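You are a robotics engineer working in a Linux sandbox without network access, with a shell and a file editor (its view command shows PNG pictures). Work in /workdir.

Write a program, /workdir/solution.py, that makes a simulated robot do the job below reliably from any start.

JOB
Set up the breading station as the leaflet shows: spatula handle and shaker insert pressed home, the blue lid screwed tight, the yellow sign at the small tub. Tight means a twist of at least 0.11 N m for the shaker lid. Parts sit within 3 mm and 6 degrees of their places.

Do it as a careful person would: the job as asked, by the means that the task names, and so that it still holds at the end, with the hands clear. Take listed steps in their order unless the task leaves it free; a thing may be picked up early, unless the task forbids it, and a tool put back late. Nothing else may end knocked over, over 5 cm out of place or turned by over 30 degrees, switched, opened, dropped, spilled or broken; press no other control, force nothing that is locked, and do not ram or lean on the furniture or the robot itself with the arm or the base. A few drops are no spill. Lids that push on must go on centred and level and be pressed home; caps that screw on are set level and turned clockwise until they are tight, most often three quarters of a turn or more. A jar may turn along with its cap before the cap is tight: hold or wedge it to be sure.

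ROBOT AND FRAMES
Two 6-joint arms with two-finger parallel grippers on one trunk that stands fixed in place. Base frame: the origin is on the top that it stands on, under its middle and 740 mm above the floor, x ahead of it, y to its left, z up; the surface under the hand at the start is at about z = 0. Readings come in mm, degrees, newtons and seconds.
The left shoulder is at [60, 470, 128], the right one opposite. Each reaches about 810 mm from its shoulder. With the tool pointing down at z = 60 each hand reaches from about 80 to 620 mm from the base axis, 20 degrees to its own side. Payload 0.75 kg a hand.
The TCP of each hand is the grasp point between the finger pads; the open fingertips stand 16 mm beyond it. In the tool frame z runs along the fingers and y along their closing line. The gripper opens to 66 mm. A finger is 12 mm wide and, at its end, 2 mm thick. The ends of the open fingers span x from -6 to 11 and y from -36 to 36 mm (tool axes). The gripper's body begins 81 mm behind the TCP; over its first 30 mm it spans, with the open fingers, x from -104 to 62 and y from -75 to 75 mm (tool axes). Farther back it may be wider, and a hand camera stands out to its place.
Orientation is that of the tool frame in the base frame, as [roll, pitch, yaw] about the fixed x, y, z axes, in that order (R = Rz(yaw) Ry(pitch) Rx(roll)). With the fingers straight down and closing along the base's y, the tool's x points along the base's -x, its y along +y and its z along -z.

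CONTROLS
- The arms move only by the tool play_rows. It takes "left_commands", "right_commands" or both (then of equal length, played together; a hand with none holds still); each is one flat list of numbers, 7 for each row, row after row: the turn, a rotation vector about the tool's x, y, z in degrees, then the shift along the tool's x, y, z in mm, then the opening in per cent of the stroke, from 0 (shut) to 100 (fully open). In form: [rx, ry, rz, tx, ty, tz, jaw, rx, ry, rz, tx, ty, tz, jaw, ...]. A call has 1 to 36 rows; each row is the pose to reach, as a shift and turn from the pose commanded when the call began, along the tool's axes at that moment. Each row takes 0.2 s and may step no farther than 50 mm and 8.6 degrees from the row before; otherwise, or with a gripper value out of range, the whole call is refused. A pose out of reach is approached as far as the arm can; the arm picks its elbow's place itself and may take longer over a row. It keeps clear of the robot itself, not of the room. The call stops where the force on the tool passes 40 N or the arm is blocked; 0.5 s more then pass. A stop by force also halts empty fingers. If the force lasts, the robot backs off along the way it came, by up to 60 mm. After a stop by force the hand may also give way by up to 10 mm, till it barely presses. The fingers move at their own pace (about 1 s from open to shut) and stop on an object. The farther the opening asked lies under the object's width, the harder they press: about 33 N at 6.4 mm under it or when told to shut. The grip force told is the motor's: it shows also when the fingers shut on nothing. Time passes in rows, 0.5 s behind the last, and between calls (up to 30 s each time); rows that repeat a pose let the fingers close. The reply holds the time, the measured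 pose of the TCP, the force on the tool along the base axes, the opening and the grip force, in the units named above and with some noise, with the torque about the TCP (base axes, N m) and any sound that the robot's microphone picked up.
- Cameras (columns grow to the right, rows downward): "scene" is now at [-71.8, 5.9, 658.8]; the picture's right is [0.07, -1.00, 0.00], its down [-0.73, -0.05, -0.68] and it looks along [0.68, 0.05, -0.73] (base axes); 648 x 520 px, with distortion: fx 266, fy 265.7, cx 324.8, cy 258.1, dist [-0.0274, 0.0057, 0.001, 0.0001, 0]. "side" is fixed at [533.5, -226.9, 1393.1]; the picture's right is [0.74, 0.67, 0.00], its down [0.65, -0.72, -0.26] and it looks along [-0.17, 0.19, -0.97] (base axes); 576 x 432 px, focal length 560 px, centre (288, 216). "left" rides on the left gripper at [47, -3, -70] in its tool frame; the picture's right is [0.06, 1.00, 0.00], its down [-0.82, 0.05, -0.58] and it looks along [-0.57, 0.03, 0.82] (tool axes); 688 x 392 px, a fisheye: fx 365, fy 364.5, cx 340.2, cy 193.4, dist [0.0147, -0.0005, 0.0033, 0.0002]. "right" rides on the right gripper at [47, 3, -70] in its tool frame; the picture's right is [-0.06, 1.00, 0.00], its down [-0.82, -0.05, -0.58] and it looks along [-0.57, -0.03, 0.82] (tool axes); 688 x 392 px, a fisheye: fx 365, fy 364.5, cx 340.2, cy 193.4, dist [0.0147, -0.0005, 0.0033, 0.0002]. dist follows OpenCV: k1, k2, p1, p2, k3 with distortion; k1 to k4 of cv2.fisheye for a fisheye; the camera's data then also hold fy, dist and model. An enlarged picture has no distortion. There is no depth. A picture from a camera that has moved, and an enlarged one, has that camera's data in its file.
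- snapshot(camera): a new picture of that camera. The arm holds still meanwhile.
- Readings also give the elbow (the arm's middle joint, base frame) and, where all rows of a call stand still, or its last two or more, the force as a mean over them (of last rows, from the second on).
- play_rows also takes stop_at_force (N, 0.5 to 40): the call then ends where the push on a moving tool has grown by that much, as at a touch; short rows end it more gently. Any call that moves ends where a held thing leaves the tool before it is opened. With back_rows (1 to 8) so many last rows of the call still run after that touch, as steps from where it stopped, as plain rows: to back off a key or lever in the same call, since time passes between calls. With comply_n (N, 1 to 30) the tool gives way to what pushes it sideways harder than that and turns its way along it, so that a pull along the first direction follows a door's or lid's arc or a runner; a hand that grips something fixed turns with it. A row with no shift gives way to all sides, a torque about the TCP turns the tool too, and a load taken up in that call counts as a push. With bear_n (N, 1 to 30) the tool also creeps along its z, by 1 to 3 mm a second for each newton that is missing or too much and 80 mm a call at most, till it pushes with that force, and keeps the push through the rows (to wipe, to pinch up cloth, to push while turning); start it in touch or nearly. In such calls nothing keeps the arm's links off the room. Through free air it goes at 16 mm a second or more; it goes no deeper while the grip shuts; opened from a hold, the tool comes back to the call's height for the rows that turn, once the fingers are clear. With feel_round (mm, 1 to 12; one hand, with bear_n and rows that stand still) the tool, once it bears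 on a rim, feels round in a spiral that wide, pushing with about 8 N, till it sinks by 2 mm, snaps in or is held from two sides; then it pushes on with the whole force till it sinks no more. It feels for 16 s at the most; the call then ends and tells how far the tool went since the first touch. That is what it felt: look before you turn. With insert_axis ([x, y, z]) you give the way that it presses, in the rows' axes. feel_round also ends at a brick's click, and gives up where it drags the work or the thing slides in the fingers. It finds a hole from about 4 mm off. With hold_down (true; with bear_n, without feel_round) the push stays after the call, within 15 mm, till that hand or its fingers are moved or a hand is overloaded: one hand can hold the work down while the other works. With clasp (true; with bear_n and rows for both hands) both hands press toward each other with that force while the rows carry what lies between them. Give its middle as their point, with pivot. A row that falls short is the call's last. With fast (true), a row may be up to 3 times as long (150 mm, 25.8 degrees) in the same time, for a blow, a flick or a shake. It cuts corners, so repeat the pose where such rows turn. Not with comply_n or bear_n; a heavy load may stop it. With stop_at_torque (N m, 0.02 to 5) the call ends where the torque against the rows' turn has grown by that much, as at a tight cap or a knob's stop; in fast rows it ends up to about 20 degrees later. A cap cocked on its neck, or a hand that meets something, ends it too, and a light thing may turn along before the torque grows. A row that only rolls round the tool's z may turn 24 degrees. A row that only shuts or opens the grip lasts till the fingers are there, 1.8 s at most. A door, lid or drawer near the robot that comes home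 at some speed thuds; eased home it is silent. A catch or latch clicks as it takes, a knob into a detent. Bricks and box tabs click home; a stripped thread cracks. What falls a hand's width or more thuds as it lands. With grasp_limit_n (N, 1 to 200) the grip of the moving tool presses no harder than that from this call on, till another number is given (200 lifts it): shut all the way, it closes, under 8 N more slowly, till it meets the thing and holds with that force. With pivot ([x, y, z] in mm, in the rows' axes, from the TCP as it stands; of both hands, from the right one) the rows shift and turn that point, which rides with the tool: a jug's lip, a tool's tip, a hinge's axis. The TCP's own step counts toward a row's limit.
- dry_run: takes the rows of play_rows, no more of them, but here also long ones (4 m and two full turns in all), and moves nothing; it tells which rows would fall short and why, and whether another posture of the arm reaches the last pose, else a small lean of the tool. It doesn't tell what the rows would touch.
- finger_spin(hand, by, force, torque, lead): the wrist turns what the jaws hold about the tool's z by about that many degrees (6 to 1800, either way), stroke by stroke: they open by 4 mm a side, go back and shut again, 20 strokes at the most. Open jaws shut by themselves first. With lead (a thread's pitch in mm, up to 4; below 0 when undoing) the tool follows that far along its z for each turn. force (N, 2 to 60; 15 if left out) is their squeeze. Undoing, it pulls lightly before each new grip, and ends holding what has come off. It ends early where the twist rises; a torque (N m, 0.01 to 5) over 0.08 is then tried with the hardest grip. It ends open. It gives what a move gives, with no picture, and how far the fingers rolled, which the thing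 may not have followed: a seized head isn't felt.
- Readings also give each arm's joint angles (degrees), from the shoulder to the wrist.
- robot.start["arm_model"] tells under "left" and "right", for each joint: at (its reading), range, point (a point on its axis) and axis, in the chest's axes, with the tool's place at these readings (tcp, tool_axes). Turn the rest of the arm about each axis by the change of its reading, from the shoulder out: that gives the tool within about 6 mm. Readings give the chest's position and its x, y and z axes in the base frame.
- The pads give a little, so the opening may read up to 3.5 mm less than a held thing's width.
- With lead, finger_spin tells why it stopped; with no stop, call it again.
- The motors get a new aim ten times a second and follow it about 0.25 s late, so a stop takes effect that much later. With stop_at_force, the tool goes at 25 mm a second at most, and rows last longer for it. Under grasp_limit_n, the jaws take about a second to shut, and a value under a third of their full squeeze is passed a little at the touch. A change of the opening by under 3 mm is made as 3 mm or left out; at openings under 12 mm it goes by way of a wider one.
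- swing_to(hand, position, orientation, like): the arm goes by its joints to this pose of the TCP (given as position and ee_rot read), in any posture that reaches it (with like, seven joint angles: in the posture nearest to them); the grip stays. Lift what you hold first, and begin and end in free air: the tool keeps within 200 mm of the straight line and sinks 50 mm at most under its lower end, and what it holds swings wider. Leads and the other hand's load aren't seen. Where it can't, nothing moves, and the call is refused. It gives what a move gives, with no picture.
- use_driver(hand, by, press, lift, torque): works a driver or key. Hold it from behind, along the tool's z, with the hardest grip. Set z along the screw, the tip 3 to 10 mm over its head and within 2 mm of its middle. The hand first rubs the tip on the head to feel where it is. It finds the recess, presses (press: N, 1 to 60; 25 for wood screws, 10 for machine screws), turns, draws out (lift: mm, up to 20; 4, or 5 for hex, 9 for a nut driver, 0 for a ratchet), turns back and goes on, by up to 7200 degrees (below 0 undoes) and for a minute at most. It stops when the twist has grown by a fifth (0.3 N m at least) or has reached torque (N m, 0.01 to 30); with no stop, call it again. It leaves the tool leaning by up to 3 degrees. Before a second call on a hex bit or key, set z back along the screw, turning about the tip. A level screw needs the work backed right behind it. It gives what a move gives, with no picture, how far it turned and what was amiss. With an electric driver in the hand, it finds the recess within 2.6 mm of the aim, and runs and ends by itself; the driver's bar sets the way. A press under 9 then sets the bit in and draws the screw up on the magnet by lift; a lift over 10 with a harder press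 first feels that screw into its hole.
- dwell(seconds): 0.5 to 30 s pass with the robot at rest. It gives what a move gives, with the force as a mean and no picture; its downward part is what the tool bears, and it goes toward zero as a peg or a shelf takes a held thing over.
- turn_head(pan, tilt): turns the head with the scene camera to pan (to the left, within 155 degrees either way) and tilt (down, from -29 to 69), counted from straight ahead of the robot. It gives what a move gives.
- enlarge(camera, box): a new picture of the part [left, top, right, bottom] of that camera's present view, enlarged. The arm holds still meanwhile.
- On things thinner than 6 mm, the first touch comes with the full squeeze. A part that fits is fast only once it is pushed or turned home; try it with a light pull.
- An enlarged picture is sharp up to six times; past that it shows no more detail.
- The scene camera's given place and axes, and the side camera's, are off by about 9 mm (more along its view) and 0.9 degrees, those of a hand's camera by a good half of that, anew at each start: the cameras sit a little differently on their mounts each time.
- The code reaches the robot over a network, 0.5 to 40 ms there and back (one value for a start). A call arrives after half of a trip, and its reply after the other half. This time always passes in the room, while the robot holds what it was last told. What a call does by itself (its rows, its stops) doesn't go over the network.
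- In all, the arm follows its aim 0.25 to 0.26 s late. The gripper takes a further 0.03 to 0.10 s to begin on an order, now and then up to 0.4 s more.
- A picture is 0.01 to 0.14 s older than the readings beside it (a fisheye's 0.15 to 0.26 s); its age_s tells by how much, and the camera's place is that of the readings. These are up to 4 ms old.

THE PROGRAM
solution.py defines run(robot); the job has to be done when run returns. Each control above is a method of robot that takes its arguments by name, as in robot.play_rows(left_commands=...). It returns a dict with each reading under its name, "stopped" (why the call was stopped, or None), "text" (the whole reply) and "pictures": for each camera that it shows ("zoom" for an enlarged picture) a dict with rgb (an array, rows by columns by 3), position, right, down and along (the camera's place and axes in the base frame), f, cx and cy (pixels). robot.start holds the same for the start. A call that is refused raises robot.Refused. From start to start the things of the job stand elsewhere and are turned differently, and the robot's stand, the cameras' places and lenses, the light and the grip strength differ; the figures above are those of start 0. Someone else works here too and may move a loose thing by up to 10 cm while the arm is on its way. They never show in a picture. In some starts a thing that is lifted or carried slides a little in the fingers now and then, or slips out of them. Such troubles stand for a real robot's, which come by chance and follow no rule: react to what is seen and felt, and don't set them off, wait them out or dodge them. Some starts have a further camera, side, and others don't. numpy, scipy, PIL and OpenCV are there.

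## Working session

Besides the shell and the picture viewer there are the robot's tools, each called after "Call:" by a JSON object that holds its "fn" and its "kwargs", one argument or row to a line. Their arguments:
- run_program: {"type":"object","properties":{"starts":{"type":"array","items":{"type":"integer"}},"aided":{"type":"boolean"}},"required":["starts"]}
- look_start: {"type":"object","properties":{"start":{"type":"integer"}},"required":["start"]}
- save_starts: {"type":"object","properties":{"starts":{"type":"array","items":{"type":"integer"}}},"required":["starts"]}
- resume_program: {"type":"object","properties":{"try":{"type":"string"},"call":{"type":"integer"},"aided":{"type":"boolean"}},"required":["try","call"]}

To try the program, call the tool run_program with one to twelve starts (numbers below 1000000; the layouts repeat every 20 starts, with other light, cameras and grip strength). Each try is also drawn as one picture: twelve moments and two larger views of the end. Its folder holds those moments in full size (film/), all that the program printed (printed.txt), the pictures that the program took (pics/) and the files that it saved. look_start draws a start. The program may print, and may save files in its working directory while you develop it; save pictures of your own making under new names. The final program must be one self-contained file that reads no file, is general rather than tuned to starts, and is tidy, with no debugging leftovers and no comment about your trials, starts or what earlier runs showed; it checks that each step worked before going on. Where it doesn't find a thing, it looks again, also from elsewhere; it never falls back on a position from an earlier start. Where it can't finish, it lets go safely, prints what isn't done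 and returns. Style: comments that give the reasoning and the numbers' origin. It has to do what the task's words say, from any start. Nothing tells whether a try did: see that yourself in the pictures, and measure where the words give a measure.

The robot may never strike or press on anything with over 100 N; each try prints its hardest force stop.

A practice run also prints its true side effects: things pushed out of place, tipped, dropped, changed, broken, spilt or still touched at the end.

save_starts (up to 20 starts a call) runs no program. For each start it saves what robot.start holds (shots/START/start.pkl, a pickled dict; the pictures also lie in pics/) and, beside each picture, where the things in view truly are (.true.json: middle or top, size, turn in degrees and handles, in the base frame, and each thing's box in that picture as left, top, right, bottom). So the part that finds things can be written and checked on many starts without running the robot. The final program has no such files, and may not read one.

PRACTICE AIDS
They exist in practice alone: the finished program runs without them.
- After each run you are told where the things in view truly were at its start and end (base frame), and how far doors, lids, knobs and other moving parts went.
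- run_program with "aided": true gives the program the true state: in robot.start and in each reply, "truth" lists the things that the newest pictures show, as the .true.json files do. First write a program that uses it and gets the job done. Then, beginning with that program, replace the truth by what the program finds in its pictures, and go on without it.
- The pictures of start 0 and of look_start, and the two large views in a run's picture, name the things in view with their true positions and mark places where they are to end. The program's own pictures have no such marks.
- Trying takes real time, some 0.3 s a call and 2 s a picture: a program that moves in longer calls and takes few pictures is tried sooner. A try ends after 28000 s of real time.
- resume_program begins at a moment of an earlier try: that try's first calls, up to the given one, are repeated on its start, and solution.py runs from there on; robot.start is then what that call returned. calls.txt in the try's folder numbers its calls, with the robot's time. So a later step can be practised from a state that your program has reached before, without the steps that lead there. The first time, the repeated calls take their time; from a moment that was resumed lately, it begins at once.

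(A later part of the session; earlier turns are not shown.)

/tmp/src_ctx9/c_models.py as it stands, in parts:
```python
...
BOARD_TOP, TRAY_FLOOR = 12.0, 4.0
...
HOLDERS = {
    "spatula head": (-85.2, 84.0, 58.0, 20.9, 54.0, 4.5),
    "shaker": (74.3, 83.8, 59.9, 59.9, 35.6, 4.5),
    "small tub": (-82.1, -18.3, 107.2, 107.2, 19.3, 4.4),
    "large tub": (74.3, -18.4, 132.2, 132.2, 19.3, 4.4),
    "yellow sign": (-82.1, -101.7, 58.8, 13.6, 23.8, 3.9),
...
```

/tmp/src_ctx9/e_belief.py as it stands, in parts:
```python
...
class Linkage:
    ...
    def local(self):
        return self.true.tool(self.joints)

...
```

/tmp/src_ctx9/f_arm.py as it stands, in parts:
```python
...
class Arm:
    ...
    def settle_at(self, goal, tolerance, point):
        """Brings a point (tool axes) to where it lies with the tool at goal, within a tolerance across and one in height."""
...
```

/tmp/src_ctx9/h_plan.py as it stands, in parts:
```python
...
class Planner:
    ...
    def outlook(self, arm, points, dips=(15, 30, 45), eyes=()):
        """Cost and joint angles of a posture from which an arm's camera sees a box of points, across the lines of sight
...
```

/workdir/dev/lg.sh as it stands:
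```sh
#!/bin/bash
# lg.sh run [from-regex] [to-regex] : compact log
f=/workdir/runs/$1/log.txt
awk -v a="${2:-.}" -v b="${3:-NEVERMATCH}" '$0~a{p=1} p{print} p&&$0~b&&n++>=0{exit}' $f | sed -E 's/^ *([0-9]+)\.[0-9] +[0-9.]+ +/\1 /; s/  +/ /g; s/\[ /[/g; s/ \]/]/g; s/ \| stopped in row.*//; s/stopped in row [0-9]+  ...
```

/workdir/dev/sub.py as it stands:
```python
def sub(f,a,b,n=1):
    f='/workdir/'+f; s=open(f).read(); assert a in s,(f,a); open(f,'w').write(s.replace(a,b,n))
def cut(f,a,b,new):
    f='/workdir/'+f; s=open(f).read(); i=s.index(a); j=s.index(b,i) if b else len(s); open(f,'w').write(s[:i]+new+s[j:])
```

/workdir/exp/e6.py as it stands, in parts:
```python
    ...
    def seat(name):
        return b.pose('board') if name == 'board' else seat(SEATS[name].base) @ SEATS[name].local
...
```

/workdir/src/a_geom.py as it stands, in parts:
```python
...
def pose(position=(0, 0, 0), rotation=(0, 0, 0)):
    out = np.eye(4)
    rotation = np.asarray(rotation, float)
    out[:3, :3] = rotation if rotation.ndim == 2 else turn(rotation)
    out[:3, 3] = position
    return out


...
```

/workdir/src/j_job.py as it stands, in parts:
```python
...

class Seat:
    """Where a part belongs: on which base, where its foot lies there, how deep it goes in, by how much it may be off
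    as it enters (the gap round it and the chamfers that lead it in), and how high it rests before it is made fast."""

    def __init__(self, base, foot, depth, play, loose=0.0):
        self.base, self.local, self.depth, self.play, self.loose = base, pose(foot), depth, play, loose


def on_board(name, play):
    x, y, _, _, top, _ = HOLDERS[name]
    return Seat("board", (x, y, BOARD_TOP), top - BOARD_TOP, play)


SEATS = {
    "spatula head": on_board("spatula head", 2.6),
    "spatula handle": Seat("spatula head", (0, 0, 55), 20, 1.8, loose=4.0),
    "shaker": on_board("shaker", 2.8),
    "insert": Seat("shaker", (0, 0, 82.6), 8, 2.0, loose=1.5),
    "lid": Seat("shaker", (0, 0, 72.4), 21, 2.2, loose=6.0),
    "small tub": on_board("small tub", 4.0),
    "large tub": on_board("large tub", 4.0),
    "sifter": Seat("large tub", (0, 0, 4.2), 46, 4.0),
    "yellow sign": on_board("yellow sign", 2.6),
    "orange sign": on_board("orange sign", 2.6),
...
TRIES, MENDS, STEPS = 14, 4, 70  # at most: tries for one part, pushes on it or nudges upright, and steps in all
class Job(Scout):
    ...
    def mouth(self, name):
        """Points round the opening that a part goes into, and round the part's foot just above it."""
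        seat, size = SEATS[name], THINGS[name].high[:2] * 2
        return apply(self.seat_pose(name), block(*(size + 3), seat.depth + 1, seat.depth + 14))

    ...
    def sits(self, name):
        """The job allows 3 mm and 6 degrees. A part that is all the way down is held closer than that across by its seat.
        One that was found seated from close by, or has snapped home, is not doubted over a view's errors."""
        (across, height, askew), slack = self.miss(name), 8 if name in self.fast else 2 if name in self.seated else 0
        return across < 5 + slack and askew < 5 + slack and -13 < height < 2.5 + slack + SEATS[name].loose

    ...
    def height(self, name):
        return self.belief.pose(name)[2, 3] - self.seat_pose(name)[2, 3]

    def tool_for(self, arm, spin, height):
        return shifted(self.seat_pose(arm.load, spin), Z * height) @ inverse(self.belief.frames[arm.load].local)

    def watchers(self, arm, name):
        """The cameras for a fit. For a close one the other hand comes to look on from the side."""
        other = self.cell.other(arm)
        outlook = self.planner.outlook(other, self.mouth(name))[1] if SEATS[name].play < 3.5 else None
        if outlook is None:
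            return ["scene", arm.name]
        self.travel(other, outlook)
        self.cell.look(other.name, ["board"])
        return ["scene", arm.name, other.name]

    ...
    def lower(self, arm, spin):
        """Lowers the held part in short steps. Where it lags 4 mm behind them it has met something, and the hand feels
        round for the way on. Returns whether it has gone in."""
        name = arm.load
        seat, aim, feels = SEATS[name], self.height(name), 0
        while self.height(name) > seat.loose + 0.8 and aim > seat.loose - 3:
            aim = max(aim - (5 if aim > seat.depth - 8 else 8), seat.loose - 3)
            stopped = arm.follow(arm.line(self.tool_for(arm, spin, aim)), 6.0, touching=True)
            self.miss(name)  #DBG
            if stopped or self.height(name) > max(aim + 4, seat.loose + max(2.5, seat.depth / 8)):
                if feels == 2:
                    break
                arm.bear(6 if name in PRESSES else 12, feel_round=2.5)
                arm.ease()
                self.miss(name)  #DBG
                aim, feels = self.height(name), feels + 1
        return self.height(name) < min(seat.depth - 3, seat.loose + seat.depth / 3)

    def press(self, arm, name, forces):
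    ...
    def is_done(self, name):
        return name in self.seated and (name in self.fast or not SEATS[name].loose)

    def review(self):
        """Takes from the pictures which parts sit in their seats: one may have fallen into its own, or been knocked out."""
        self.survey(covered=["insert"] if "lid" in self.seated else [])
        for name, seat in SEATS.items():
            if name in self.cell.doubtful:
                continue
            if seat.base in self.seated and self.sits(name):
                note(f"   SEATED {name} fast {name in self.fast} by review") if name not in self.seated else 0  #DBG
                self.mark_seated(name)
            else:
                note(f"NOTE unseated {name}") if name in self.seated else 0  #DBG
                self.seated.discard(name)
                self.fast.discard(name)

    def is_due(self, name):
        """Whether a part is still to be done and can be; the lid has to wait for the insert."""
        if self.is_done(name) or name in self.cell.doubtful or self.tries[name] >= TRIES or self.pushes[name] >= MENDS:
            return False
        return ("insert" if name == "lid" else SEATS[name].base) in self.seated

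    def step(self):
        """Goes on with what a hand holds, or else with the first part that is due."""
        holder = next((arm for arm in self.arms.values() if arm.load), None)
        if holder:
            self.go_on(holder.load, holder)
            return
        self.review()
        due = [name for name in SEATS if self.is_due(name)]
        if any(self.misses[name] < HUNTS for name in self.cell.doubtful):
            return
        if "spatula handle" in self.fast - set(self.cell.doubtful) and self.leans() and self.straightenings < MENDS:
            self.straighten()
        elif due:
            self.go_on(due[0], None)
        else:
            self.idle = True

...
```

Call:
{"fn": "run_program", "kwargs": {
  "starts": [4000,4003,4005,4007,4009,4011,4012,4013,4016,4017,4018,4019],
  "aided": false
}}

```text
start 4000: the program ran to its end; ended at 799 s after 625 calls; force stops 0; side effects: none; picture: runs/025_start4000/film.png
truly, at the start (base frame, mm): breading board middle [373.0, 67.0, 27.0], turned -90.0 degrees; small breading tub middle [269.0, 415.0, 26.0], turned -77.0 degrees; mayo sign middle [287.0, 296.0, 25.0], turned -77.0 degrees; large breading tub middle [432.0, 443.0, 29.0], turned -77.0 degrees; crumbs sign middle [365.0, 314.0, 25.0], turned -77.0 degrees; crumb sifter middle [439.0, -214.0, 33.0], turned -75.0 degrees; spatula head middle [364.0, -344.0, 42.0], turned -75.0 degrees; herb shaker middle [317.0, -225.0, 50.0], turned -75.0 degrees; spatula handle middle [484.0, -321.0, 89.0], turned -75.0 degrees; shaker insert middle [238.0, -251.0, 10.0], turned -75.0 degrees; shaker lid middle [269.0, -346.0, 17.0], turned -75.0 degrees; utensil tray middle [368.0, -279.0, 22.0], turned -75.0 degrees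; breading station leaflet middle [623.0, 67.0, 133.0], turned -90.0 degrees; tub tray middle [367.0, 392.0, 7.0], turned -77.0 degrees
truly, at the end (base frame, mm): breading board middle [373.0, 67.0, 27.0], turned -90.0 degrees; small breading tub middle [355.0, 149.0, 34.0], turned -90.0 degrees; mayo sign middle [271.0, 150.0, 33.0], turned -90.0 degrees; large breading tub middle [353.0, -6.0, 37.0], turned -90.0 degrees; crumbs sign middle [269.0, -6.0, 33.0], turned -90.0 degrees; crumb sifter middle [354.0, -4.0, 45.0], turned -90.0 degrees; spatula head middle [455.0, 152.0, 50.0], turned -90.0 degrees; herb shaker middle [455.0, -7.0, 58.0], turned -91.0 degrees; spatula handle middle [455.0, 152.0, 152.0], turned -89.0 degrees; shaker insert middle [455.0, -7.0, 101.0], turned -166.0 degrees; shaker lid middle [455.0, -7.0, 97.0], turned -163.0 degrees; tub tray middle [367.0, 392.0, 7.0], turned -77.0 degrees
The station is set up.

start 4003: the program ran to its end; ended at 816 s after 618 calls; force stops 0; side effects: none; picture: runs/025_start4003/film.png
truly, at the start (base frame, mm): breading board middle [323.0, 117.0, 27.0], turned -90.0 degrees; small breading tub middle [250.0, 534.0, 26.0], turned -95.0 degrees; mayo sign middle [230.0, 415.0, 25.0], turned -95.0 degrees; large breading tub middle [414.0, 510.0, 29.0], turned -95.0 degrees; crumbs sign middle [310.0, 408.0, 25.0], turned -95.0 degrees; crumb sifter middle [392.0, -149.0, 33.0], turned -81.0 degrees; spatula head middle [305.0, -271.0, 42.0], turned -81.0 degrees; herb shaker middle [270.0, -148.0, 50.0], turned -81.0 degrees; spatula handle middle [427.0, -260.0, 89.0], turned -81.0 degrees; shaker insert middle [189.0, -166.0, 10.0], turned -81.0 degrees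; shaker lid middle [211.0, -264.0, 17.0], turned -81.0 degrees; breading station leaflet middle [573.0, 117.0, 133.0], turned -90.0 degrees; utensil tray middle [315.0, -207.0, 22.0], turned -81.0 degrees; tub tray middle [336.0, 482.0, 7.0], turned -95.0 degrees
truly, at the end (base frame, mm): breading board middle [323.0, 117.0, 27.0], turned -90.0 degrees; small breading tub middle [304.0, 199.0, 34.0], turned -90.0 degrees; mayo sign middle [222.0, 199.0, 33.0], turned -90.0 degrees; large breading tub middle [304.0, 44.0, 37.0], turned -90.0 degrees; crumbs sign middle [221.0, 43.0, 33.0], turned -90.0 degrees; crumb sifter middle [303.0, 44.0, 45.0], turned -90.0 degrees; spatula head middle [406.0, 202.0, 50.0], turned -91.0 degrees; herb shaker middle [406.0, 43.0, 58.0], turned -91.0 degrees; spatula handle middle [406.0, 202.0, 152.0], turned -90.0 degrees; shaker insert middle [406.0, 43.0, 101.0], turned 13.0 degrees; shaker lid middle [406.0, 43.0, 97.0], turned 45.0 degrees; tub tray middle [336.0, 482.0, 7.0], turned -95.0 degrees
The station is set up.

start 4005: the program ran to its end; ended at 810 s after 641 calls; force stops 0; side effects: none; picture: runs/025_start4005/film.png
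truly, at the start (base frame, mm): breading board middle [373.0, 67.0, 27.0], turned -90.0 degrees; small breading tub middle [284.0, 448.0, 26.0], turned -82.0 degrees; mayo sign middle [290.0, 328.0, 25.0], turned -82.0 degrees; large breading tub middle [448.0, 461.0, 29.0], turned -82.0 degrees; crumbs sign middle [369.0, 339.0, 25.0], turned -82.0 degrees; crumb sifter middle [441.0, -196.0, 33.0], turned -83.0 degrees; spatula head middle [350.0, -316.0, 42.0], turned -83.0 degrees; herb shaker middle [319.0, -192.0, 50.0], turned -83.0 degrees; spatula handle middle [473.0, -308.0, 89.0], turned -83.0 degrees; shaker insert middle [237.0, -207.0, 10.0], turned -83.0 degrees; shaker lid middle [256.0, -306.0, 17.0], turned -83.0 degrees; utensil tray middle [362.0, -251.0, 22.0], turned -83.0 degrees; breading station leaflet middle [623.0, 67.0, 133.0], turned -90.0 degrees; tub tray middle [379.0, 416.0, 7.0], turned -82.0 degrees
truly, at the end (base frame, mm): breading board middle [374.0, 68.0, 27.0], turned -90.0 degrees; small breading tub middle [356.0, 149.0, 34.0], turned -90.0 degrees; mayo sign middle [272.0, 150.0, 33.0], turned -90.0 degrees; large breading tub middle [354.0, -6.0, 37.0], turned -90.0 degrees; crumbs sign middle [272.0, -6.0, 33.0], turned -90.0 degrees; crumb sifter middle [354.0, -5.0, 45.0], turned -90.0 degrees; spatula head middle [457.0, 153.0, 50.0], turned -91.0 degrees; herb shaker middle [458.0, -6.0, 58.0], turned -90.0 degrees; spatula handle middle [457.0, 153.0, 152.0], turned -89.0 degrees; shaker insert middle [458.0, -6.0, 101.0], turned 121.0 degrees; shaker lid middle [458.0, -6.0, 97.0], turned -166.0 degrees; tub tray middle [378.0, 416.0, 7.0], turned -82.0 degrees
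The station is set up.

start 4007: the program ran to its end; ended at 868 s after 673 calls; force stops 0; side effects: none; picture: runs/025_start4007/film.png
truly, at the start (base frame, mm): breading board middle [373.0, 67.0, 27.0], turned -90.0 degrees; small breading tub middle [283.0, 436.0, 26.0], turned -67.0 degrees; mayo sign middle [320.0, 321.0, 25.0], turned -67.0 degrees; large breading tub middle [439.0, 490.0, 29.0], turned -67.0 degrees; crumbs sign middle [394.0, 352.0, 25.0], turned -67.0 degrees; crumb sifter middle [443.0, -213.0, 33.0], turned -82.0 degrees; spatula head middle [353.0, -332.0, 42.0], turned -82.0 degrees; herb shaker middle [321.0, -209.0, 50.0], turned -82.0 degrees; spatula handle middle [475.0, -324.0, 89.0], turned -82.0 degrees; shaker insert middle [239.0, -224.0, 10.0], turned -82.0 degrees; shaker lid middle [258.0, -323.0, 17.0], turned -82.0 degrees; utensil tray middle [364.0, -268.0, 22.0], turned -82.0 degrees; breading station leaflet middle [630.0, 76.0, 133.0], turned -89.0 degrees; tub tray middle [383.0, 429.0, 7.0], turned -67.0 degrees
truly, at the end (base frame, mm): breading board middle [373.0, 67.0, 27.0], turned -90.0 degrees; small breading tub middle [355.0, 149.0, 34.0], turned -90.0 degrees; mayo sign middle [272.0, 148.0, 33.0], turned -90.0 degrees; large breading tub middle [355.0, -7.0, 37.0], turned -90.0 degrees; crumbs sign middle [271.0, -7.0, 33.0], turned -90.0 degrees; crumb sifter middle [357.0, -7.0, 45.0], turned -90.0 degrees; spatula head middle [457.0, 153.0, 50.0], turned -90.0 degrees; herb shaker middle [456.0, -8.0, 58.0], turned -90.0 degrees; spatula handle middle [457.0, 153.0, 152.0], turned -90.0 degrees; shaker insert middle [456.0, -8.0, 101.0], turned -166.0 degrees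; shaker lid middle [456.0, -8.0, 97.0], turned -16.0 degrees; tub tray middle [383.0, 430.0, 7.0], turned -68.0 degrees
The station is set up.

start 4009: the program ran to its end; ended at 817 s after 612 calls; force stops 0; side effects: none; picture: runs/025_start4009/film.png
truly, at the start (base frame, mm): breading board middle [373.0, -33.0, 27.0], turned -90.0 degrees; small breading tub middle [242.0, 334.0, 26.0], turned -75.0 degrees; mayo sign middle [264.0, 216.0, 25.0], turned -75.0 degrees; large breading tub middle [404.0, 369.0, 29.0], turned -75.0 degrees; crumbs sign middle [341.0, 237.0, 25.0], turned -75.0 degrees; crumb sifter middle [432.0, -290.0, 33.0], turned -83.0 degrees; spatula head middle [340.0, -409.0, 42.0], turned -83.0 degrees; herb shaker middle [310.0, -284.0, 50.0], turned -83.0 degrees; spatula handle middle [462.0, -402.0, 89.0], turned -83.0 degrees; shaker insert middle [228.0, -299.0, 10.0], turned -83.0 degrees; shaker lid middle [246.0, -398.0, 17.0], turned -83.0 degrees; utensil tray middle [353.0, -345.0, 22.0], turned -83.0 degrees; breading station leaflet middle [634.0, -24.0, 133.0], turned -90.0 degrees; tub tray middle [341.0, 315.0, 7.0], turned -75.0 degrees
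truly, at the end (base frame, mm): breading board middle [374.0, -32.0, 27.0], turned -90.0 degrees; small breading tub middle [355.0, 50.0, 34.0], turned -90.0 degrees; mayo sign middle [272.0, 50.0, 33.0], turned -90.0 degrees; large breading tub middle [355.0, -106.0, 37.0], turned -90.0 degrees; crumbs sign middle [272.0, -106.0, 33.0], turned -90.0 degrees; crumb sifter middle [354.0, -104.0, 45.0], turned -91.0 degrees; spatula head middle [457.0, 52.0, 50.0], turned -89.0 degrees; herb shaker middle [456.0, -107.0, 58.0], turned -90.0 degrees; spatula handle middle [457.0, 52.0, 152.0], turned -91.0 degrees; shaker insert middle [456.0, -107.0, 101.0], turned 1.0 degrees; shaker lid middle [456.0, -107.0, 97.0], turned -88.0 degrees; utensil tray middle [353.0, -345.0, 22.0], turned -83.0 degrees; tub tray middle [341.0, 315.0, 7.0], turned -74.0 degrees
The station is set up.

start 4011: the program ran to its end; ended at 880 s after 663 calls; force stops 0; side effects: none; picture: runs/025_start4011/film.png
truly, at the start (base frame, mm): breading board middle [373.0, -33.0, 27.0], turned -90.0 degrees; small breading tub middle [244.0, 320.0, 26.0], turned -77.0 degrees; mayo sign middle [262.0, 201.0, 25.0], turned -77.0 degrees; large breading tub middle [407.0, 348.0, 29.0], turned -77.0 degrees; crumbs sign middle [340.0, 220.0, 25.0], turned -77.0 degrees; crumb sifter middle [423.0, -297.0, 33.0], turned -79.0 degrees; spatula head middle [339.0, -422.0, 42.0], turned -79.0 degrees; herb shaker middle [301.0, -300.0, 50.0], turned -79.0 degrees; spatula handle middle [461.0, -407.0, 89.0], turned -79.0 degrees; shaker insert middle [220.0, -320.0, 10.0], turned -79.0 degrees; shaker lid middle [245.0, -417.0, 17.0], turned -79.0 degrees;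 utensil tray middle [348.0, -357.0, 22.0], turned -79.0 degrees; breading station leaflet middle [629.0, -28.0, 133.0], turned -91.0 degrees; tub tray middle [342.0, 297.0, 7.0], turned -77.0 degrees
truly, at the end (base frame, mm): breading board middle [373.0, -33.0, 27.0], turned -90.0 degrees; small breading tub middle [354.0, 49.0, 34.0], turned -90.0 degrees; mayo sign middle [271.0, 49.0, 33.0], turned -90.0 degrees; large breading tub middle [355.0, -108.0, 37.0], turned -90.0 degrees; crumbs sign middle [271.0, -108.0, 33.0], turned -90.0 degrees; crumb sifter middle [355.0, -107.0, 45.0], turned -90.0 degrees; spatula head middle [456.0, 52.0, 50.0], turned -90.0 degrees; herb shaker middle [456.0, -107.0, 58.0], turned -89.0 degrees; spatula handle middle [456.0, 52.0, 152.0], turned -91.0 degrees; shaker insert middle [456.0, -107.0, 101.0], turned 61.0 degrees; shaker lid middle [456.0, -107.0, 97.0], turned -14.0 degrees; utensil tray middle [348.0, -357.0, 22.0], turned -79.0 degrees; tub tray middle [341.0, 297.0, 7.0], turned -77.0 degrees
the orange sign did not go in
no hand can bring the orange sign to its place
no hand can bring the orange sign to its place
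The station is set up.

start 4012: the program ran to its end; ended at 790 s after 603 calls; force stops 0; side effects: none; picture: runs/025_start4012/film.png
truly, at the start (base frame, mm): breading board middle [373.0, 117.0, 27.0], turned -90.0 degrees; small breading tub middle [250.0, 494.0, 26.0], turned -78.0 degrees; mayo sign middle [265.0, 375.0, 25.0], turned -78.0 degrees; large breading tub middle [414.0, 518.0, 29.0], turned -78.0 degrees; crumbs sign middle [343.0, 391.0, 25.0], turned -78.0 degrees; crumb sifter middle [438.0, -160.0, 33.0], turned -71.0 degrees; spatula head middle [374.0, -296.0, 42.0], turned -71.0 degrees; herb shaker middle [318.0, -181.0, 50.0], turned -71.0 degrees; spatula handle middle [492.0, -263.0, 89.0], turned -71.0 degrees; shaker insert middle [241.0, -213.0, 10.0], turned -71.0 degrees; shaker lid middle [280.0, -305.0, 17.0], turned -71.0 degrees; utensil tray middle [372.0, -231.0, 22.0], turned -71.0 degrees; breading station leaflet middle [623.0, 117.0, 133.0], turned -90.0 degrees; tub tray middle [348.0, 468.0, 7.0], turned -78.0 degrees
truly, at the end (base frame, mm): breading board middle [373.0, 117.0, 27.0], turned -90.0 degrees; small breading tub middle [354.0, 200.0, 34.0], turned -90.0 degrees; mayo sign middle [271.0, 199.0, 33.0], turned -90.0 degrees; large breading tub middle [354.0, 42.0, 37.0], turned -90.0 degrees; crumbs sign middle [272.0, 43.0, 33.0], turned -90.0 degrees; crumb sifter middle [354.0, 44.0, 45.0], turned -90.0 degrees; spatula head middle [456.0, 202.0, 50.0], turned -90.0 degrees; herb shaker middle [457.0, 43.0, 58.0], turned -90.0 degrees; spatula handle middle [456.0, 202.0, 152.0], turned -89.0 degrees; shaker insert middle [457.0, 43.0, 101.0], turned -167.0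 degrees; shaker lid middle [457.0, 43.0, 97.0], turned -134.0 degrees; tub tray middle [347.0, 469.0, 7.0], turned -78.0 degrees
The station is set up.

start 4013: the program ran to its end; ended at 848 s after 685 calls; force stops 0; side effects: none; picture: runs/025_start4013/film.png
truly, at the start (base frame, mm): breading board middle [373.0, 17.0, 27.0], turned -90.0 degrees; small breading tub middle [249.0, 368.0, 26.0], turned -77.0 degrees; mayo sign middle [265.0, 249.0, 25.0], turned -77.0 degrees; large breading tub middle [412.0, 394.0, 29.0], turned -77.0 degrees; crumbs sign middle [343.0, 266.0, 25.0], turned -77.0 degrees; crumb sifter middle [446.0, -232.0, 33.0], turned -78.0 degrees; spatula head middle [365.0, -358.0, 42.0], turned -78.0 degrees; herb shaker middle [324.0, -237.0, 50.0], turned -78.0 degrees; spatula handle middle [487.0, -341.0, 89.0], turned -78.0 degrees; shaker insert middle [244.0, -259.0, 10.0], turned -78.0 degrees; shaker lid middle [271.0, -356.0, 17.0], turned -78.0 degrees; utensil tray middle [372.0, -293.0, 22.0], turned -78.0 degrees; breading station leaflet middle [623.0, 17.0, 133.0], turned -90.0 degrees; tub tray middle [347.0, 344.0, 7.0], turned -77.0 degrees
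truly, at the end (base frame, mm): breading board middle [373.0, 17.0, 27.0], turned -90.0 degrees; small breading tub middle [355.0, 99.0, 34.0], turned -90.0 degrees; mayo sign middle [271.0, 99.0, 33.0], turned -90.0 degrees; large breading tub middle [355.0, -56.0, 37.0], turned -90.0 degrees; crumbs sign middle [271.0, -56.0, 33.0], turned -90.0 degrees; crumb sifter middle [355.0, -55.0, 45.0], turned -90.0 degrees; spatula head middle [456.0, 103.0, 50.0], turned -90.0 degrees; herb shaker middle [456.0, -57.0, 58.0], turned -90.0 degrees; spatula handle middle [456.0, 103.0, 152.0], turned -90.0 degrees; shaker insert middle [456.0, -57.0, 101.0], turned -149.0 degrees; shaker lid middle [456.0, -57.0, 97.0], turned -44.0 degrees; tub tray middle [347.0, 344.0, 7.0], turned -77.0 degrees
the sifter does not sit right
the sifter does not sit right
the sifter does not sit right
The station is set up.

start 4016: the program ran to its end; ended at 835 s after 634 calls; force stops 0; side effects: none; picture: runs/025_start4016/film.png
truly, at the start (base frame, mm): breading board middle [373.0, 67.0, 27.0], turned -90.0 degrees; small breading tub middle [264.0, 420.0, 26.0], turned -82.0 degrees; mayo sign middle [270.0, 300.0, 25.0], turned -82.0 degrees; large breading tub middle [429.0, 432.0, 29.0], turned -82.0 degrees; crumbs sign middle [349.0, 310.0, 25.0], turned -82.0 degrees; crumb sifter middle [443.0, -216.0, 33.0], turned -67.0 degrees; spatula head middle [388.0, -356.0, 42.0], turned -67.0 degrees; herb shaker middle [325.0, -245.0, 50.0], turned -67.0 degrees; spatula handle middle [504.0, -315.0, 89.0], turned -67.0 degrees; shaker insert middle [250.0, -282.0, 10.0], turned -67.0 degrees; shaker lid middle [295.0, -372.0, 17.0],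 turned -67.0 degrees; utensil tray middle [383.0, -291.0, 22.0], turned -67.0 degrees; breading station leaflet middle [625.0, 73.0, 133.0], turned -89.0 degrees; tub tray middle [359.0, 387.0, 7.0], turned -82.0 degrees
truly, at the end (base frame, mm): breading board middle [373.0, 66.0, 27.0], turned -90.0 degrees; small breading tub middle [353.0, 149.0, 34.0], turned -90.0 degrees; mayo sign middle [270.0, 147.0, 33.0], turned -90.0 degrees; large breading tub middle [353.0, -8.0, 37.0], turned -90.0 degrees; crumbs sign middle [271.0, -7.0, 33.0], turned -90.0 degrees; crumb sifter middle [352.0, -10.0, 45.0], turned -90.0 degrees; spatula head middle [455.0, 151.0, 50.0], turned -90.0 degrees; herb shaker middle [455.0, -8.0, 58.0], turned -90.0 degrees; spatula handle middle [455.0, 151.0, 152.0], turned -89.0 degrees; shaker insert middle [455.0, -8.0, 101.0], turned 104.0 degrees; shaker lid middle [455.0, -8.0, 97.0], turned -150.0 degrees; tub tray middle [359.0, 387.0, 7.0], turned -82.0 degrees
The station is set up.

start 4017: the program ran to its end; ended at 740 s after 567 calls; force stops 0; side effects: none; picture: runs/025_start4017/film.png
truly, at the start (base frame, mm): breading board middle [336.0, 67.0, 27.0], turned -179.0 degrees; small breading tub middle [286.0, 468.0, 26.0], turned -87.0 degrees; mayo sign middle [283.0, 347.0, 25.0], turned -87.0 degrees; large breading tub middle [451.0, 467.0, 29.0], turned -87.0 degrees; crumbs sign middle [363.0, 352.0, 25.0], turned -87.0 degrees; crumb sifter middle [434.0, -173.0, 33.0], turned -76.0 degrees; spatula head middle [357.0, -302.0, 42.0], turned -76.0 degrees; herb shaker middle [312.0, -182.0, 50.0], turned -76.0 degrees; spatula handle middle [477.0, -281.0, 89.0],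 turned -76.0 degrees; shaker insert middle [233.0, -206.0, 10.0], turned -76.0 degrees; shaker lid middle [262.0, -302.0, 17.0], turned -76.0 degrees; utensil tray middle [362.0, -237.0, 22.0], turned -76.0 degrees; breading station leaflet middle [623.0, 67.0, 133.0], turned -90.0 degrees; tub tray middle [378.0, 428.0, 7.0], turned -87.0 degrees
truly, at the end (base frame, mm): breading board middle [337.0, 68.0, 27.0], turned -179.0 degrees; small breading tub middle [419.0, 90.0, 34.0], turned -179.0 degrees; mayo sign middle [416.0, 173.0, 33.0], turned -179.0 degrees; large breading tub middle [262.0, 86.0, 37.0], turned -179.0 degrees; crumbs sign middle [261.0, 169.0, 33.0], turned -179.0 degrees; crumb sifter middle [263.0, 87.0, 45.0], turned -89.0 degrees; spatula head middle [424.0, -12.0, 50.0], turned -179.0 degrees; herb shaker middle [265.0, -17.0, 58.0], turned -179.0 degrees; spatula handle middle [424.0, -12.0, 152.0], turned -178.0 degrees; shaker insert middle [265.0, -17.0, 101.0], turned 123.0 degrees; shaker lid middle [265.0, -17.0, 97.0], turned 61.0 degrees; tub tray middle [378.0, 429.0, 7.0], turned -87.0 degrees
The station is set up.

start 4018: the program ran to its end; ended at 834 s after 646 calls; force stops 0; side effects: none; picture: runs/025_start4018/film.png
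truly, at the start (base frame, mm): breading board middle [373.0, 117.0, 27.0], turned -90.0 degrees; small breading tub middle [247.0, 488.0, 26.0], turned -78.0 degrees; mayo sign middle [262.0, 368.0, 25.0], turned -78.0 degrees; large breading tub middle [411.0, 512.0, 29.0], turned -78.0 degrees; crumbs sign middle [340.0, 385.0, 25.0], turned -78.0 degrees; crumb sifter middle [439.0, -139.0, 33.0], turned -79.0 degrees; spatula head middle [357.0, -264.0, 42.0], turned -79.0 degrees; herb shaker middle [318.0, -142.0, 50.0], turned -79.0 degrees; spatula handle middle [478.0, -248.0, 89.0], turned -79.0 degrees; shaker insert middle [237.0, -163.0, 10.0], turned -79.0 degrees; shaker lid middle [262.0, -260.0, 17.0], turned -79.0 degrees; utensil tray middle [364.0, -199.0, 22.0], turned -79.0 degrees; breading station leaflet middle [624.0, 105.0, 133.0], turned -90.0 degrees; tub tray middle [345.0, 462.0, 7.0], turned -78.0 degrees
truly, at the end (base frame, mm): breading board middle [374.0, 118.0, 27.0], turned -90.0 degrees; small breading tub middle [354.0, 201.0, 34.0], turned -90.0 degrees; mayo sign middle [272.0, 200.0, 33.0], turned -90.0 degrees; large breading tub middle [354.0, 45.0, 37.0], turned -90.0 degrees; crumbs sign middle [272.0, 43.0, 33.0], turned -90.0 degrees; crumb sifter middle [353.0, 46.0, 45.0], turned -90.0 degrees; spatula head middle [456.0, 203.0, 50.0], turned -90.0 degrees; herb shaker middle [457.0, 44.0, 58.0], turned -90.0 degrees; spatula handle middle [456.0, 203.0, 152.0], turned -89.0 degrees; shaker insert middle [457.0, 44.0, 101.0], turned 13.0 degrees; shaker lid middle [457.0, 44.0, 97.0], turned -24.0 degrees; tub tray middle [344.0, 462.0, 7.0], turned -78.0 degrees
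The station is set up.

start 4019: the program ran to its end; ended at 783 s after 603 calls; force stops 0; side effects: none; picture: runs/025_start4019/film.png
truly, at the start (base frame, mm): breading board middle [373.0, 117.0, 27.0], turned -90.0 degrees; small breading tub middle [264.0, 508.0, 26.0], turned -82.0 degrees; mayo sign middle [270.0, 388.0, 25.0], turned -82.0 degrees; large breading tub middle [429.0, 520.0, 29.0], turned -82.0 degrees; crumbs sign middle [349.0, 399.0, 25.0], turned -82.0 degrees; crumb sifter middle [435.0, -158.0, 33.0], turned -81.0 degrees; spatula head middle [347.0, -279.0, 42.0], turned -81.0 degrees; herb shaker middle [313.0, -156.0, 50.0], turned -81.0 degrees; spatula handle middle [469.0, -269.0, 89.0], turned -81.0 degrees; shaker insert middle [232.0, -173.0, 10.0], turned -81.0 degrees; shaker lid middle [253.0, -271.0, 17.0], turned -81.0 degrees; utensil tray middle [358.0, -215.0, 22.0], turned -81.0 degrees; breading station leaflet middle [623.0, 117.0, 133.0], turned -90.0 degrees; tub tray middle [359.0, 476.0, 7.0], turned -82.0 degrees
truly, at the end (base frame, mm): breading board middle [373.0, 117.0, 27.0], turned -90.0 degrees; small breading tub middle [355.0, 199.0, 34.0], turned -90.0 degrees; mayo sign middle [271.0, 199.0, 33.0], turned -90.0 degrees; large breading tub middle [354.0, 44.0, 37.0], turned -90.0 degrees; crumbs sign middle [272.0, 43.0, 33.0], turned -90.0 degrees; crumb sifter middle [355.0, 45.0, 45.0], turned -90.0 degrees; spatula head middle [457.0, 201.0, 50.0], turned -90.0 degrees; herb shaker middle [456.0, 43.0, 58.0], turned -90.0 degrees; spatula handle middle [457.0, 201.0, 152.0], turned -89.0 degrees; shaker insert middle [456.0, 43.0, 101.0], turned 12.0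 degrees; shaker lid middle [456.0, 43.0, 97.0], turned -61.0 degrees; tub tray middle [359.0, 476.0, 7.0], turned -82.0 degrees
The station is set up.
```

```bash
cd /workdir; cp solution.py /workdir/dev/final_025.py; ls runs/025_start4013 | head; ls runs/025_start4013/pics | wc -l; tail -3 runs/025_start4013/calls.txt | cut -c1-200
cat > dev/ends.py <<'EOF'
# offsets of the true end positions from their places, in the board's frame. input: rows "start bx by byaw | st ys lt os sifter head shaker handle" (x y each)
import sys, numpy as np
N=dict(st=(-82.1,-18.3),ys=(-82.1,-101.7),lt=(74.3,-18.4),os=(74.2,-101.7),sif=(74.3,-18.4),head=(-85.2,84),shk=(74.3,83.8),hdl=(-85.2,84))
for l in sys.stdin:
    v=[float(x) for x in l.split()]
    if not v: continue
    s,b,a,p=int(v[0]),np.array(v[1:3]),np.radians(v[3]),np.reshape(v[4:],(-1,2))
    R=np.array([[np.cos(a),-np.sin(a)],[np.sin(a),np.cos(a)]])
    d=p-(b+np.array(list(N.values()))@R.T)
    print(s,' '.join(f'{n} {x:.1f}' for n,x in zip(N,np.linalg.norm(d,axis=1))),f'| sifter-tub {np.linalg.norm(p[4]-p[2]):.1f}')
EOF
python3 dev/ends.py <<'EOF'
4000 373 67 -90 355 149 271 150 353 -6 269 -6 354 -4 455 152 455 -7 455 152
4003 323 117 -90 304 199 222 199 304 44 221 43 303 44 406 202 406 43 406 202
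4005 374 68 -90 356 149 272 150 354 -6 272 -6 354 -5 457 153 458 -6 457 153
4007 373 67 -90 355 149 272 148 355 -7 271 -7 357 -7 457 153 456 -8 457 153
4009 374 -32 -90 355 50 272 50 355 -106 272 -106 354 -104 457 52 456 -107 457 52
4011 373 -33 -90 354 49 271 49 355 -108 271 -108 355 -107 456 52 456 -107 456 52
4012 373 117 -90 354 200 271 199 354 42 272 43 354 44 456 202 457 43 456 202
4013 373 17 -90 355 99 271 99 355 -56 271 -56 355 -55 456 103 456 -57 456 103
4016 373 66 -90 353 149 270 147 353 -8 271 -7 352 -10 455 151 455 -8 455 151
4017 337 68 -179 419 90 416 173 262 86 261 169 263 87 424 -12 265 -17 424 -12
4018 374 118 -90 354 201 272 200 354 45 272 43 353 46 456 203 457 44 456 203
4019 373 117 -90 355 199 271 199 354 44 272 43 355 45 457 201 456 43 457 201
EOF
```

```text
calls.txt
film
film.png
pics
printed.txt
solution.py
518
683 847.2 s enlarge
684 847.4 s enlarge
685 847.7 s snapshot
4000 st 0.3 ys 0.9 lt 2.1 os 2.6 sif 3.4 head 2.0 shk 1.8 hdl 2.0 | sifter-tub 2.2
4003 st 0.7 ys 0.7 lt 1.4 os 0.4 sif 2.1 head 1.0 shk 0.9 hdl 1.0 | sifter-tub 1.0
4005 st 1.1 ys 0.3 lt 1.6 os 0.4 sif 2.1 head 1.0 shk 0.4 hdl 1.0 | sifter-tub 1.0
4007 st 0.3 ys 1.3 lt 0.5 os 0.4 sif 2.4 head 0.8 shk 1.1 hdl 0.8 | sifter-tub 2.0
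4009 st 0.7 ys 0.3 lt 0.7 os 0.4 sif 2.8 head 1.6 shk 1.9 hdl 1.6 | sifter-tub 2.2
4011 st 0.7 ys 0.3 lt 0.8 os 0.9 sif 0.5 head 1.0 shk 0.9 hdl 1.0 | sifter-tub 1.0
4012 st 1.1 ys 0.3 lt 0.9 os 0.7 sif 1.4 head 1.0 shk 0.4 hdl 1.0 | sifter-tub 2.0
4013 st 0.3 ys 0.3 lt 1.4 os 1.2 sif 2.3 head 1.3 shk 0.9 hdl 1.3 | sifter-tub 1.0
4016 st 1.9 ys 1.7 lt 1.6 os 1.2 sif 3.1 head 2.0 shk 1.8 hdl 2.0 | sifter-tub 2.2
4017 st 2.3 ys 2.3 lt 1.0 os 0.6 sif 2.0 head 2.5 shk 0.8 hdl 2.5 | sifter-tub 1.4
4018 st 1.9 ys 0.3 lt 2.1 os 0.9 sif 3.5 head 2.0 shk 0.9 hdl 2.0 | sifter-tub 1.4
4019 st 0.3 ys 0.3 lt 1.4 os 0.7 sif 2.3 head 1.2 shk 0.9 hdl 1.2 | sifter-tub 1.4
```

View /workdir/runs/025_start4013/film.png

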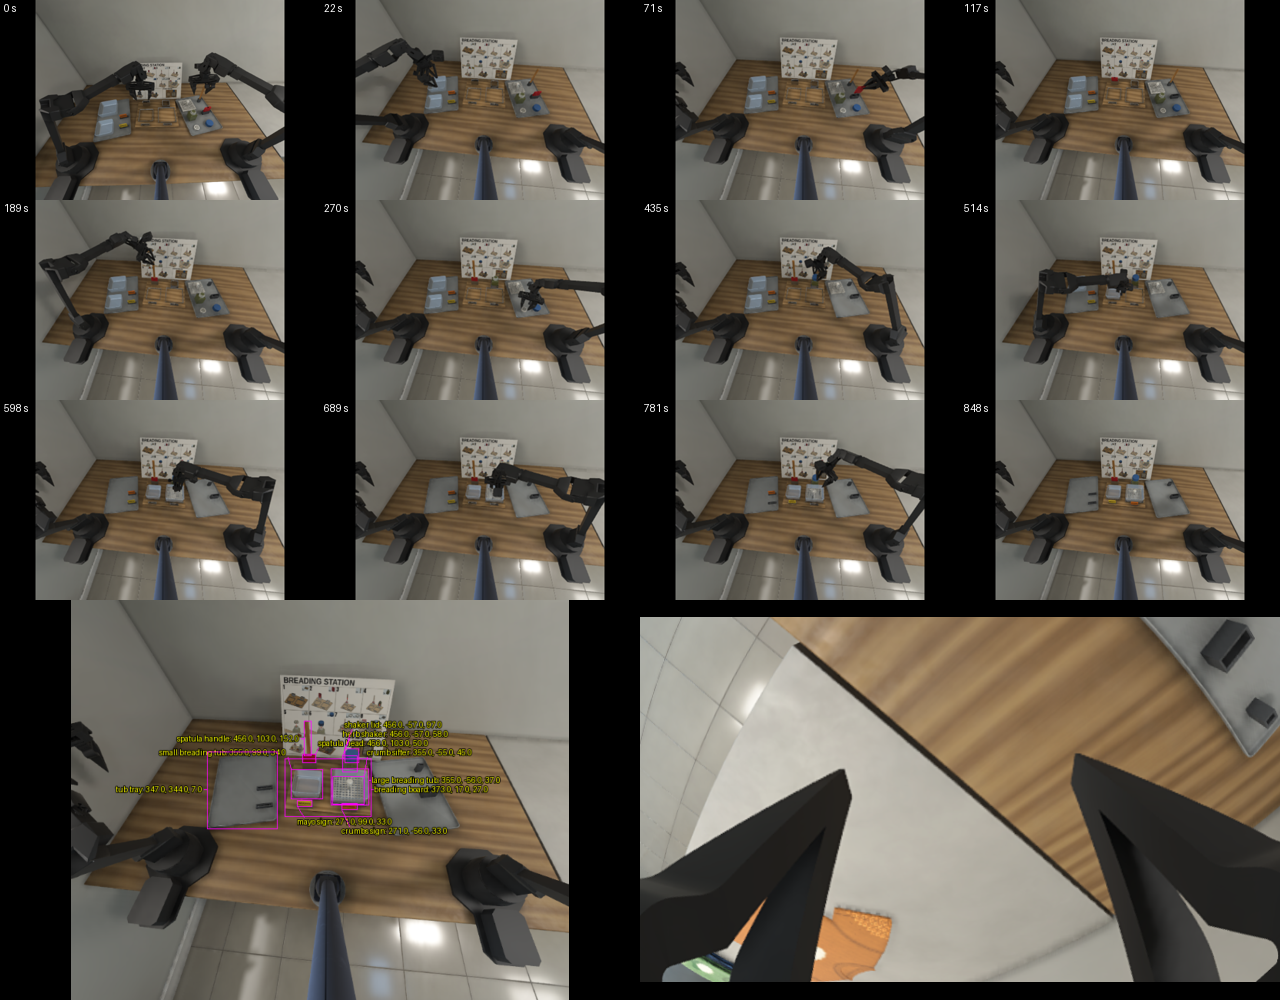

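```bash
cd /workdir; for r in runs/024_start* runs/023_start200[1346]; do echo == $r; W=150 dev/lg.sh $(basename $r) "lined up sifter" "SEATED sifter" | grep "off sifter\|STATE\|TROUBLE\|feel" | cut -c1-130 | awk '{ if ($2=="off") printf "%s %s %s | ", $4,$5,$6; else print "\n   " $0 }'; echo; done
```

```text
== runs/024_start2003
[0.4 -0.6 41.6 | [0.3 -0.6 39. | [0.2 -1.2 30.9 | [-0.2 -0.6 20.9 | [0.3 -0.1 15.8 | [0.1 -0.2 6.3 | [0.3 0.7 2.2 | [0.4 1.1 2.2 | [-0.5 -0.3 2.5 | 
   694 STATE sifter vs large tub sd [0.26 0.22 0.4 0.26 0.28 0.22]; truth-est [-0.2 0.4 -1.] yaw -0 tilt 0/0 age 0
[-0.6 -0.4 1.1 | 
== runs/024_start2010
[0.2 0.3 43.6 | [0.7 0.4 37.7 | [2.4 0.1 34.8 | [0.7 -0.1 25.9 | [1. -0.4 17.8 | [1. -0.3 10. | [0.3 0.1 2.6 | [0. 2. 2.1 | [0. 1.4 2.4 | 
   792 STATE sifter vs large tub sd [0.22 0.22 0.35 0.24 0.25 0.22]; truth-est [-0.5 -0.5 -1.] yaw -0 tilt 0/0 age 0
[0. 0.9 1.6 | 
== runs/024_start2019
[0.1 0.3 44.7 | [0.1 0.3 38.5 | [0.1 -0.2 33.2 | [-0.2 -0.3 26.1 | [-0.1 -0.9 17.9 | [0.2 -0.4 10.4 | [0.4 -0.4 2.5 | [0.7 1.1 2.2 | [0.8 1.5 2.2 | 
   709 STATE sifter vs large tub sd [0.22 0.23 0.37 0.24 0.26 0.21]; truth-est [-1. 0.5 -1.4] yaw 0 tilt 0/0 age 0
[0.1 1.1 1.8 | 
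== runs/024_start209
[-0.3 0.8 46. | [0.1 0.9 41.4 | [-0.1 0.4 36.4 | [-0.7 -0.3 29.5 | [-0.7 -0.5 20.8 | [-0.5 -0.2 13.4 | [0.1 0.4 5.9 | [0.5 0.2 2.4 | [-0.7 -1.2 2.6 | 
   730 STATE sifter vs large tub sd [0.24 0.21 0.37 0.24 0.27 0.2]; truth-est [-0.5 -0.5 -1.5] yaw 0 tilt 0/0 age 0
[-1.7 -1.3 2.3 | 
== runs/023_start2001
[-1. -0.6 44.8 | [-1.1 -1. 37.4 | [0.4 0.8 37.3 | [-1.4 -1.6 27.1 | [-1.2 -1.9 18.9 | [-0.3 -0.8 12.4 | [0.1 -0.7 4.6 | [0.1 -0.9 1.5 | [0.1 -0.3 1.6 | 
   659 STATE sifter vs large tub sd [0.22 0.23 0.37 0.24 0.27 0.23]; truth-est [-1. 0.7 -1.1] yaw -0 tilt 0/0 age 0
[0. -0.5 1.6 | 
== runs/023_start2003
[0.5 -0.9 41.4 | [1.1 -0.7 38.6 | [0.6 -0.6 31.3 | [0.7 -0.8 23.1 | [1. -0.7 14.4 | [0.6 -1.3 5.8 | [0.7 0.9 2.5 | [1.5 1.8 2.4 | [0.5 0.6 2.4 | 
   759 STATE sifter vs large tub sd [0.23 0.22 0.39 0.24 0.27 0.22]; truth-est [0.2 0.3 -1.1] yaw -0 tilt 0/0 age 0
[0.2 0.3 1.5 | 
== runs/023_start2004
[2.2 0.2 48.5 | [2. -0.6 41.1 | [2.9 0.2 36.5 | [2.4 -0.7 28. | [2.5 0.3 21.3 | [1.8 -0.1 13. | [1.9 0.2 5.3 | [2.3 2.3 2. | [2.4 2.5 1.8 | 
   731 STATE sifter vs large tub sd [0.24 0.21 0.33 0.22 0.23 0.2]; truth-est [0.6 0.4 -2.3] yaw 0 tilt 0/0 age 0
[-1.4 0.2 1.4 | 
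== runs/023_start2006
[-0.1 -0.5 45. | [0.6 0.1 40.3 | [0.4 -0.1 35.5 | [0.6 0.4 27.2 | [0.9 0.6 19.6 | [1.3 0.8 12.6 | [0.5 0.7 3.4 | [1.1 2.2 1.9 | [1.3 2.4 2. | 
   649 STATE sifter vs large tub sd [0.23 0.22 0.38 0.25 0.29 0.22]; truth-est [-0.1 0.3 -1.2] yaw -0 tilt 0/0 age 0
[1. 1.3 1.7 | 
```

```bash
cd /workdir; cat > /tmp/ed.py <<'EOF'
import sys; sys.path.insert(0,'/workdir/dev')
from sub import *
f='src/j_job.py'
cut(f,'class Seat:','SEATS = {','''class Seat:
    """Where a part belongs: on which base, where its foot lies there, how deep it goes in, by how much it may be off
    as it enters (the gap round it and the chamfers that lead it in), how high it rests before it is made fast, and which
    part has to be there first. A roomy seat does not bring its part to the middle."""

    def __init__(self, base, foot, depth, play, loose=0.0, after=None):
        self.base, self.local, self.depth, self.play, self.loose = base, pose(foot), depth, play, loose
        self.after, self.roomy = after or base, play >= 4


def on_board(name, play):
    x, y, _, _, top, _ = HOLDERS[name]
    return Seat("board", (x, y, BOARD_TOP), top - BOARD_TOP, play)


''')
sub(f,'''2.2, loose=6.0),''','''2.2, loose=6.0, after="insert"),''')
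sub(f,'''    "sifter": Seat("large tub", (0, 0, 4.2), 46, 4.0),
''','''    # It is aimed at the board, since its room in the tub and the tub's in its holder add up to over 3 mm.
    "sifter": Seat("board", (*HOLDERS["large tub"][:2], BOARD_TOP + 5.2), 45, 4.0, after="large tub"),
''')
sub(f,'''outlook = self.planner.outlook(other, self.mouth(name))[1] if SEATS[name].play < 3.5 else None''','''outlook = None if SEATS[name].roomy else self.planner.outlook(other, self.mouth(name))[1]''')
sub(f,'''        while self.height(name) > seat.loose + 0.8 and aim > seat.loose - 3:
''','''        end = 7 if seat.roomy else seat.loose + 0.8
        while self.height(name) > end and aim > seat.loose - 3:
''')
sub(f,'''        return self.height(name) < min(seat.depth - 3, seat.loose + seat.depth / 3)
''','''        if seat.roomy and self.height(name) <= end:
            # A hand that presses on drifts aside by 2 mm, so the last of the way is made in fine steps, to just short of a touch.
            arm.settle_at(self.tool_for(arm, spin, 1.0), (0.6, 1.2), self.belief.frames[name].local[:3, 3])
        return self.height(name) < (4 if seat.roomy else min(seat.depth - 3, seat.loose + seat.depth / 3))
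''')
sub(f,'if seat.base in self.seated and self.sits(name):','if seat.after in self.seated and self.sits(name):')
cut(f,'    def is_due(self, name):','    def step(self):','''    def is_due(self, name):
        """Whether a part is still to be done and can be."""
        given_up = name in self.cell.doubtful or self.tries[name] >= TRIES or self.pushes[name] >= MENDS
        return not self.is_done(name) and not given_up and SEATS[name].after in self.seated

''')
EOF
python3 /tmp/ed.py; dev/build.sh
```

```text
2787 solution.py
```

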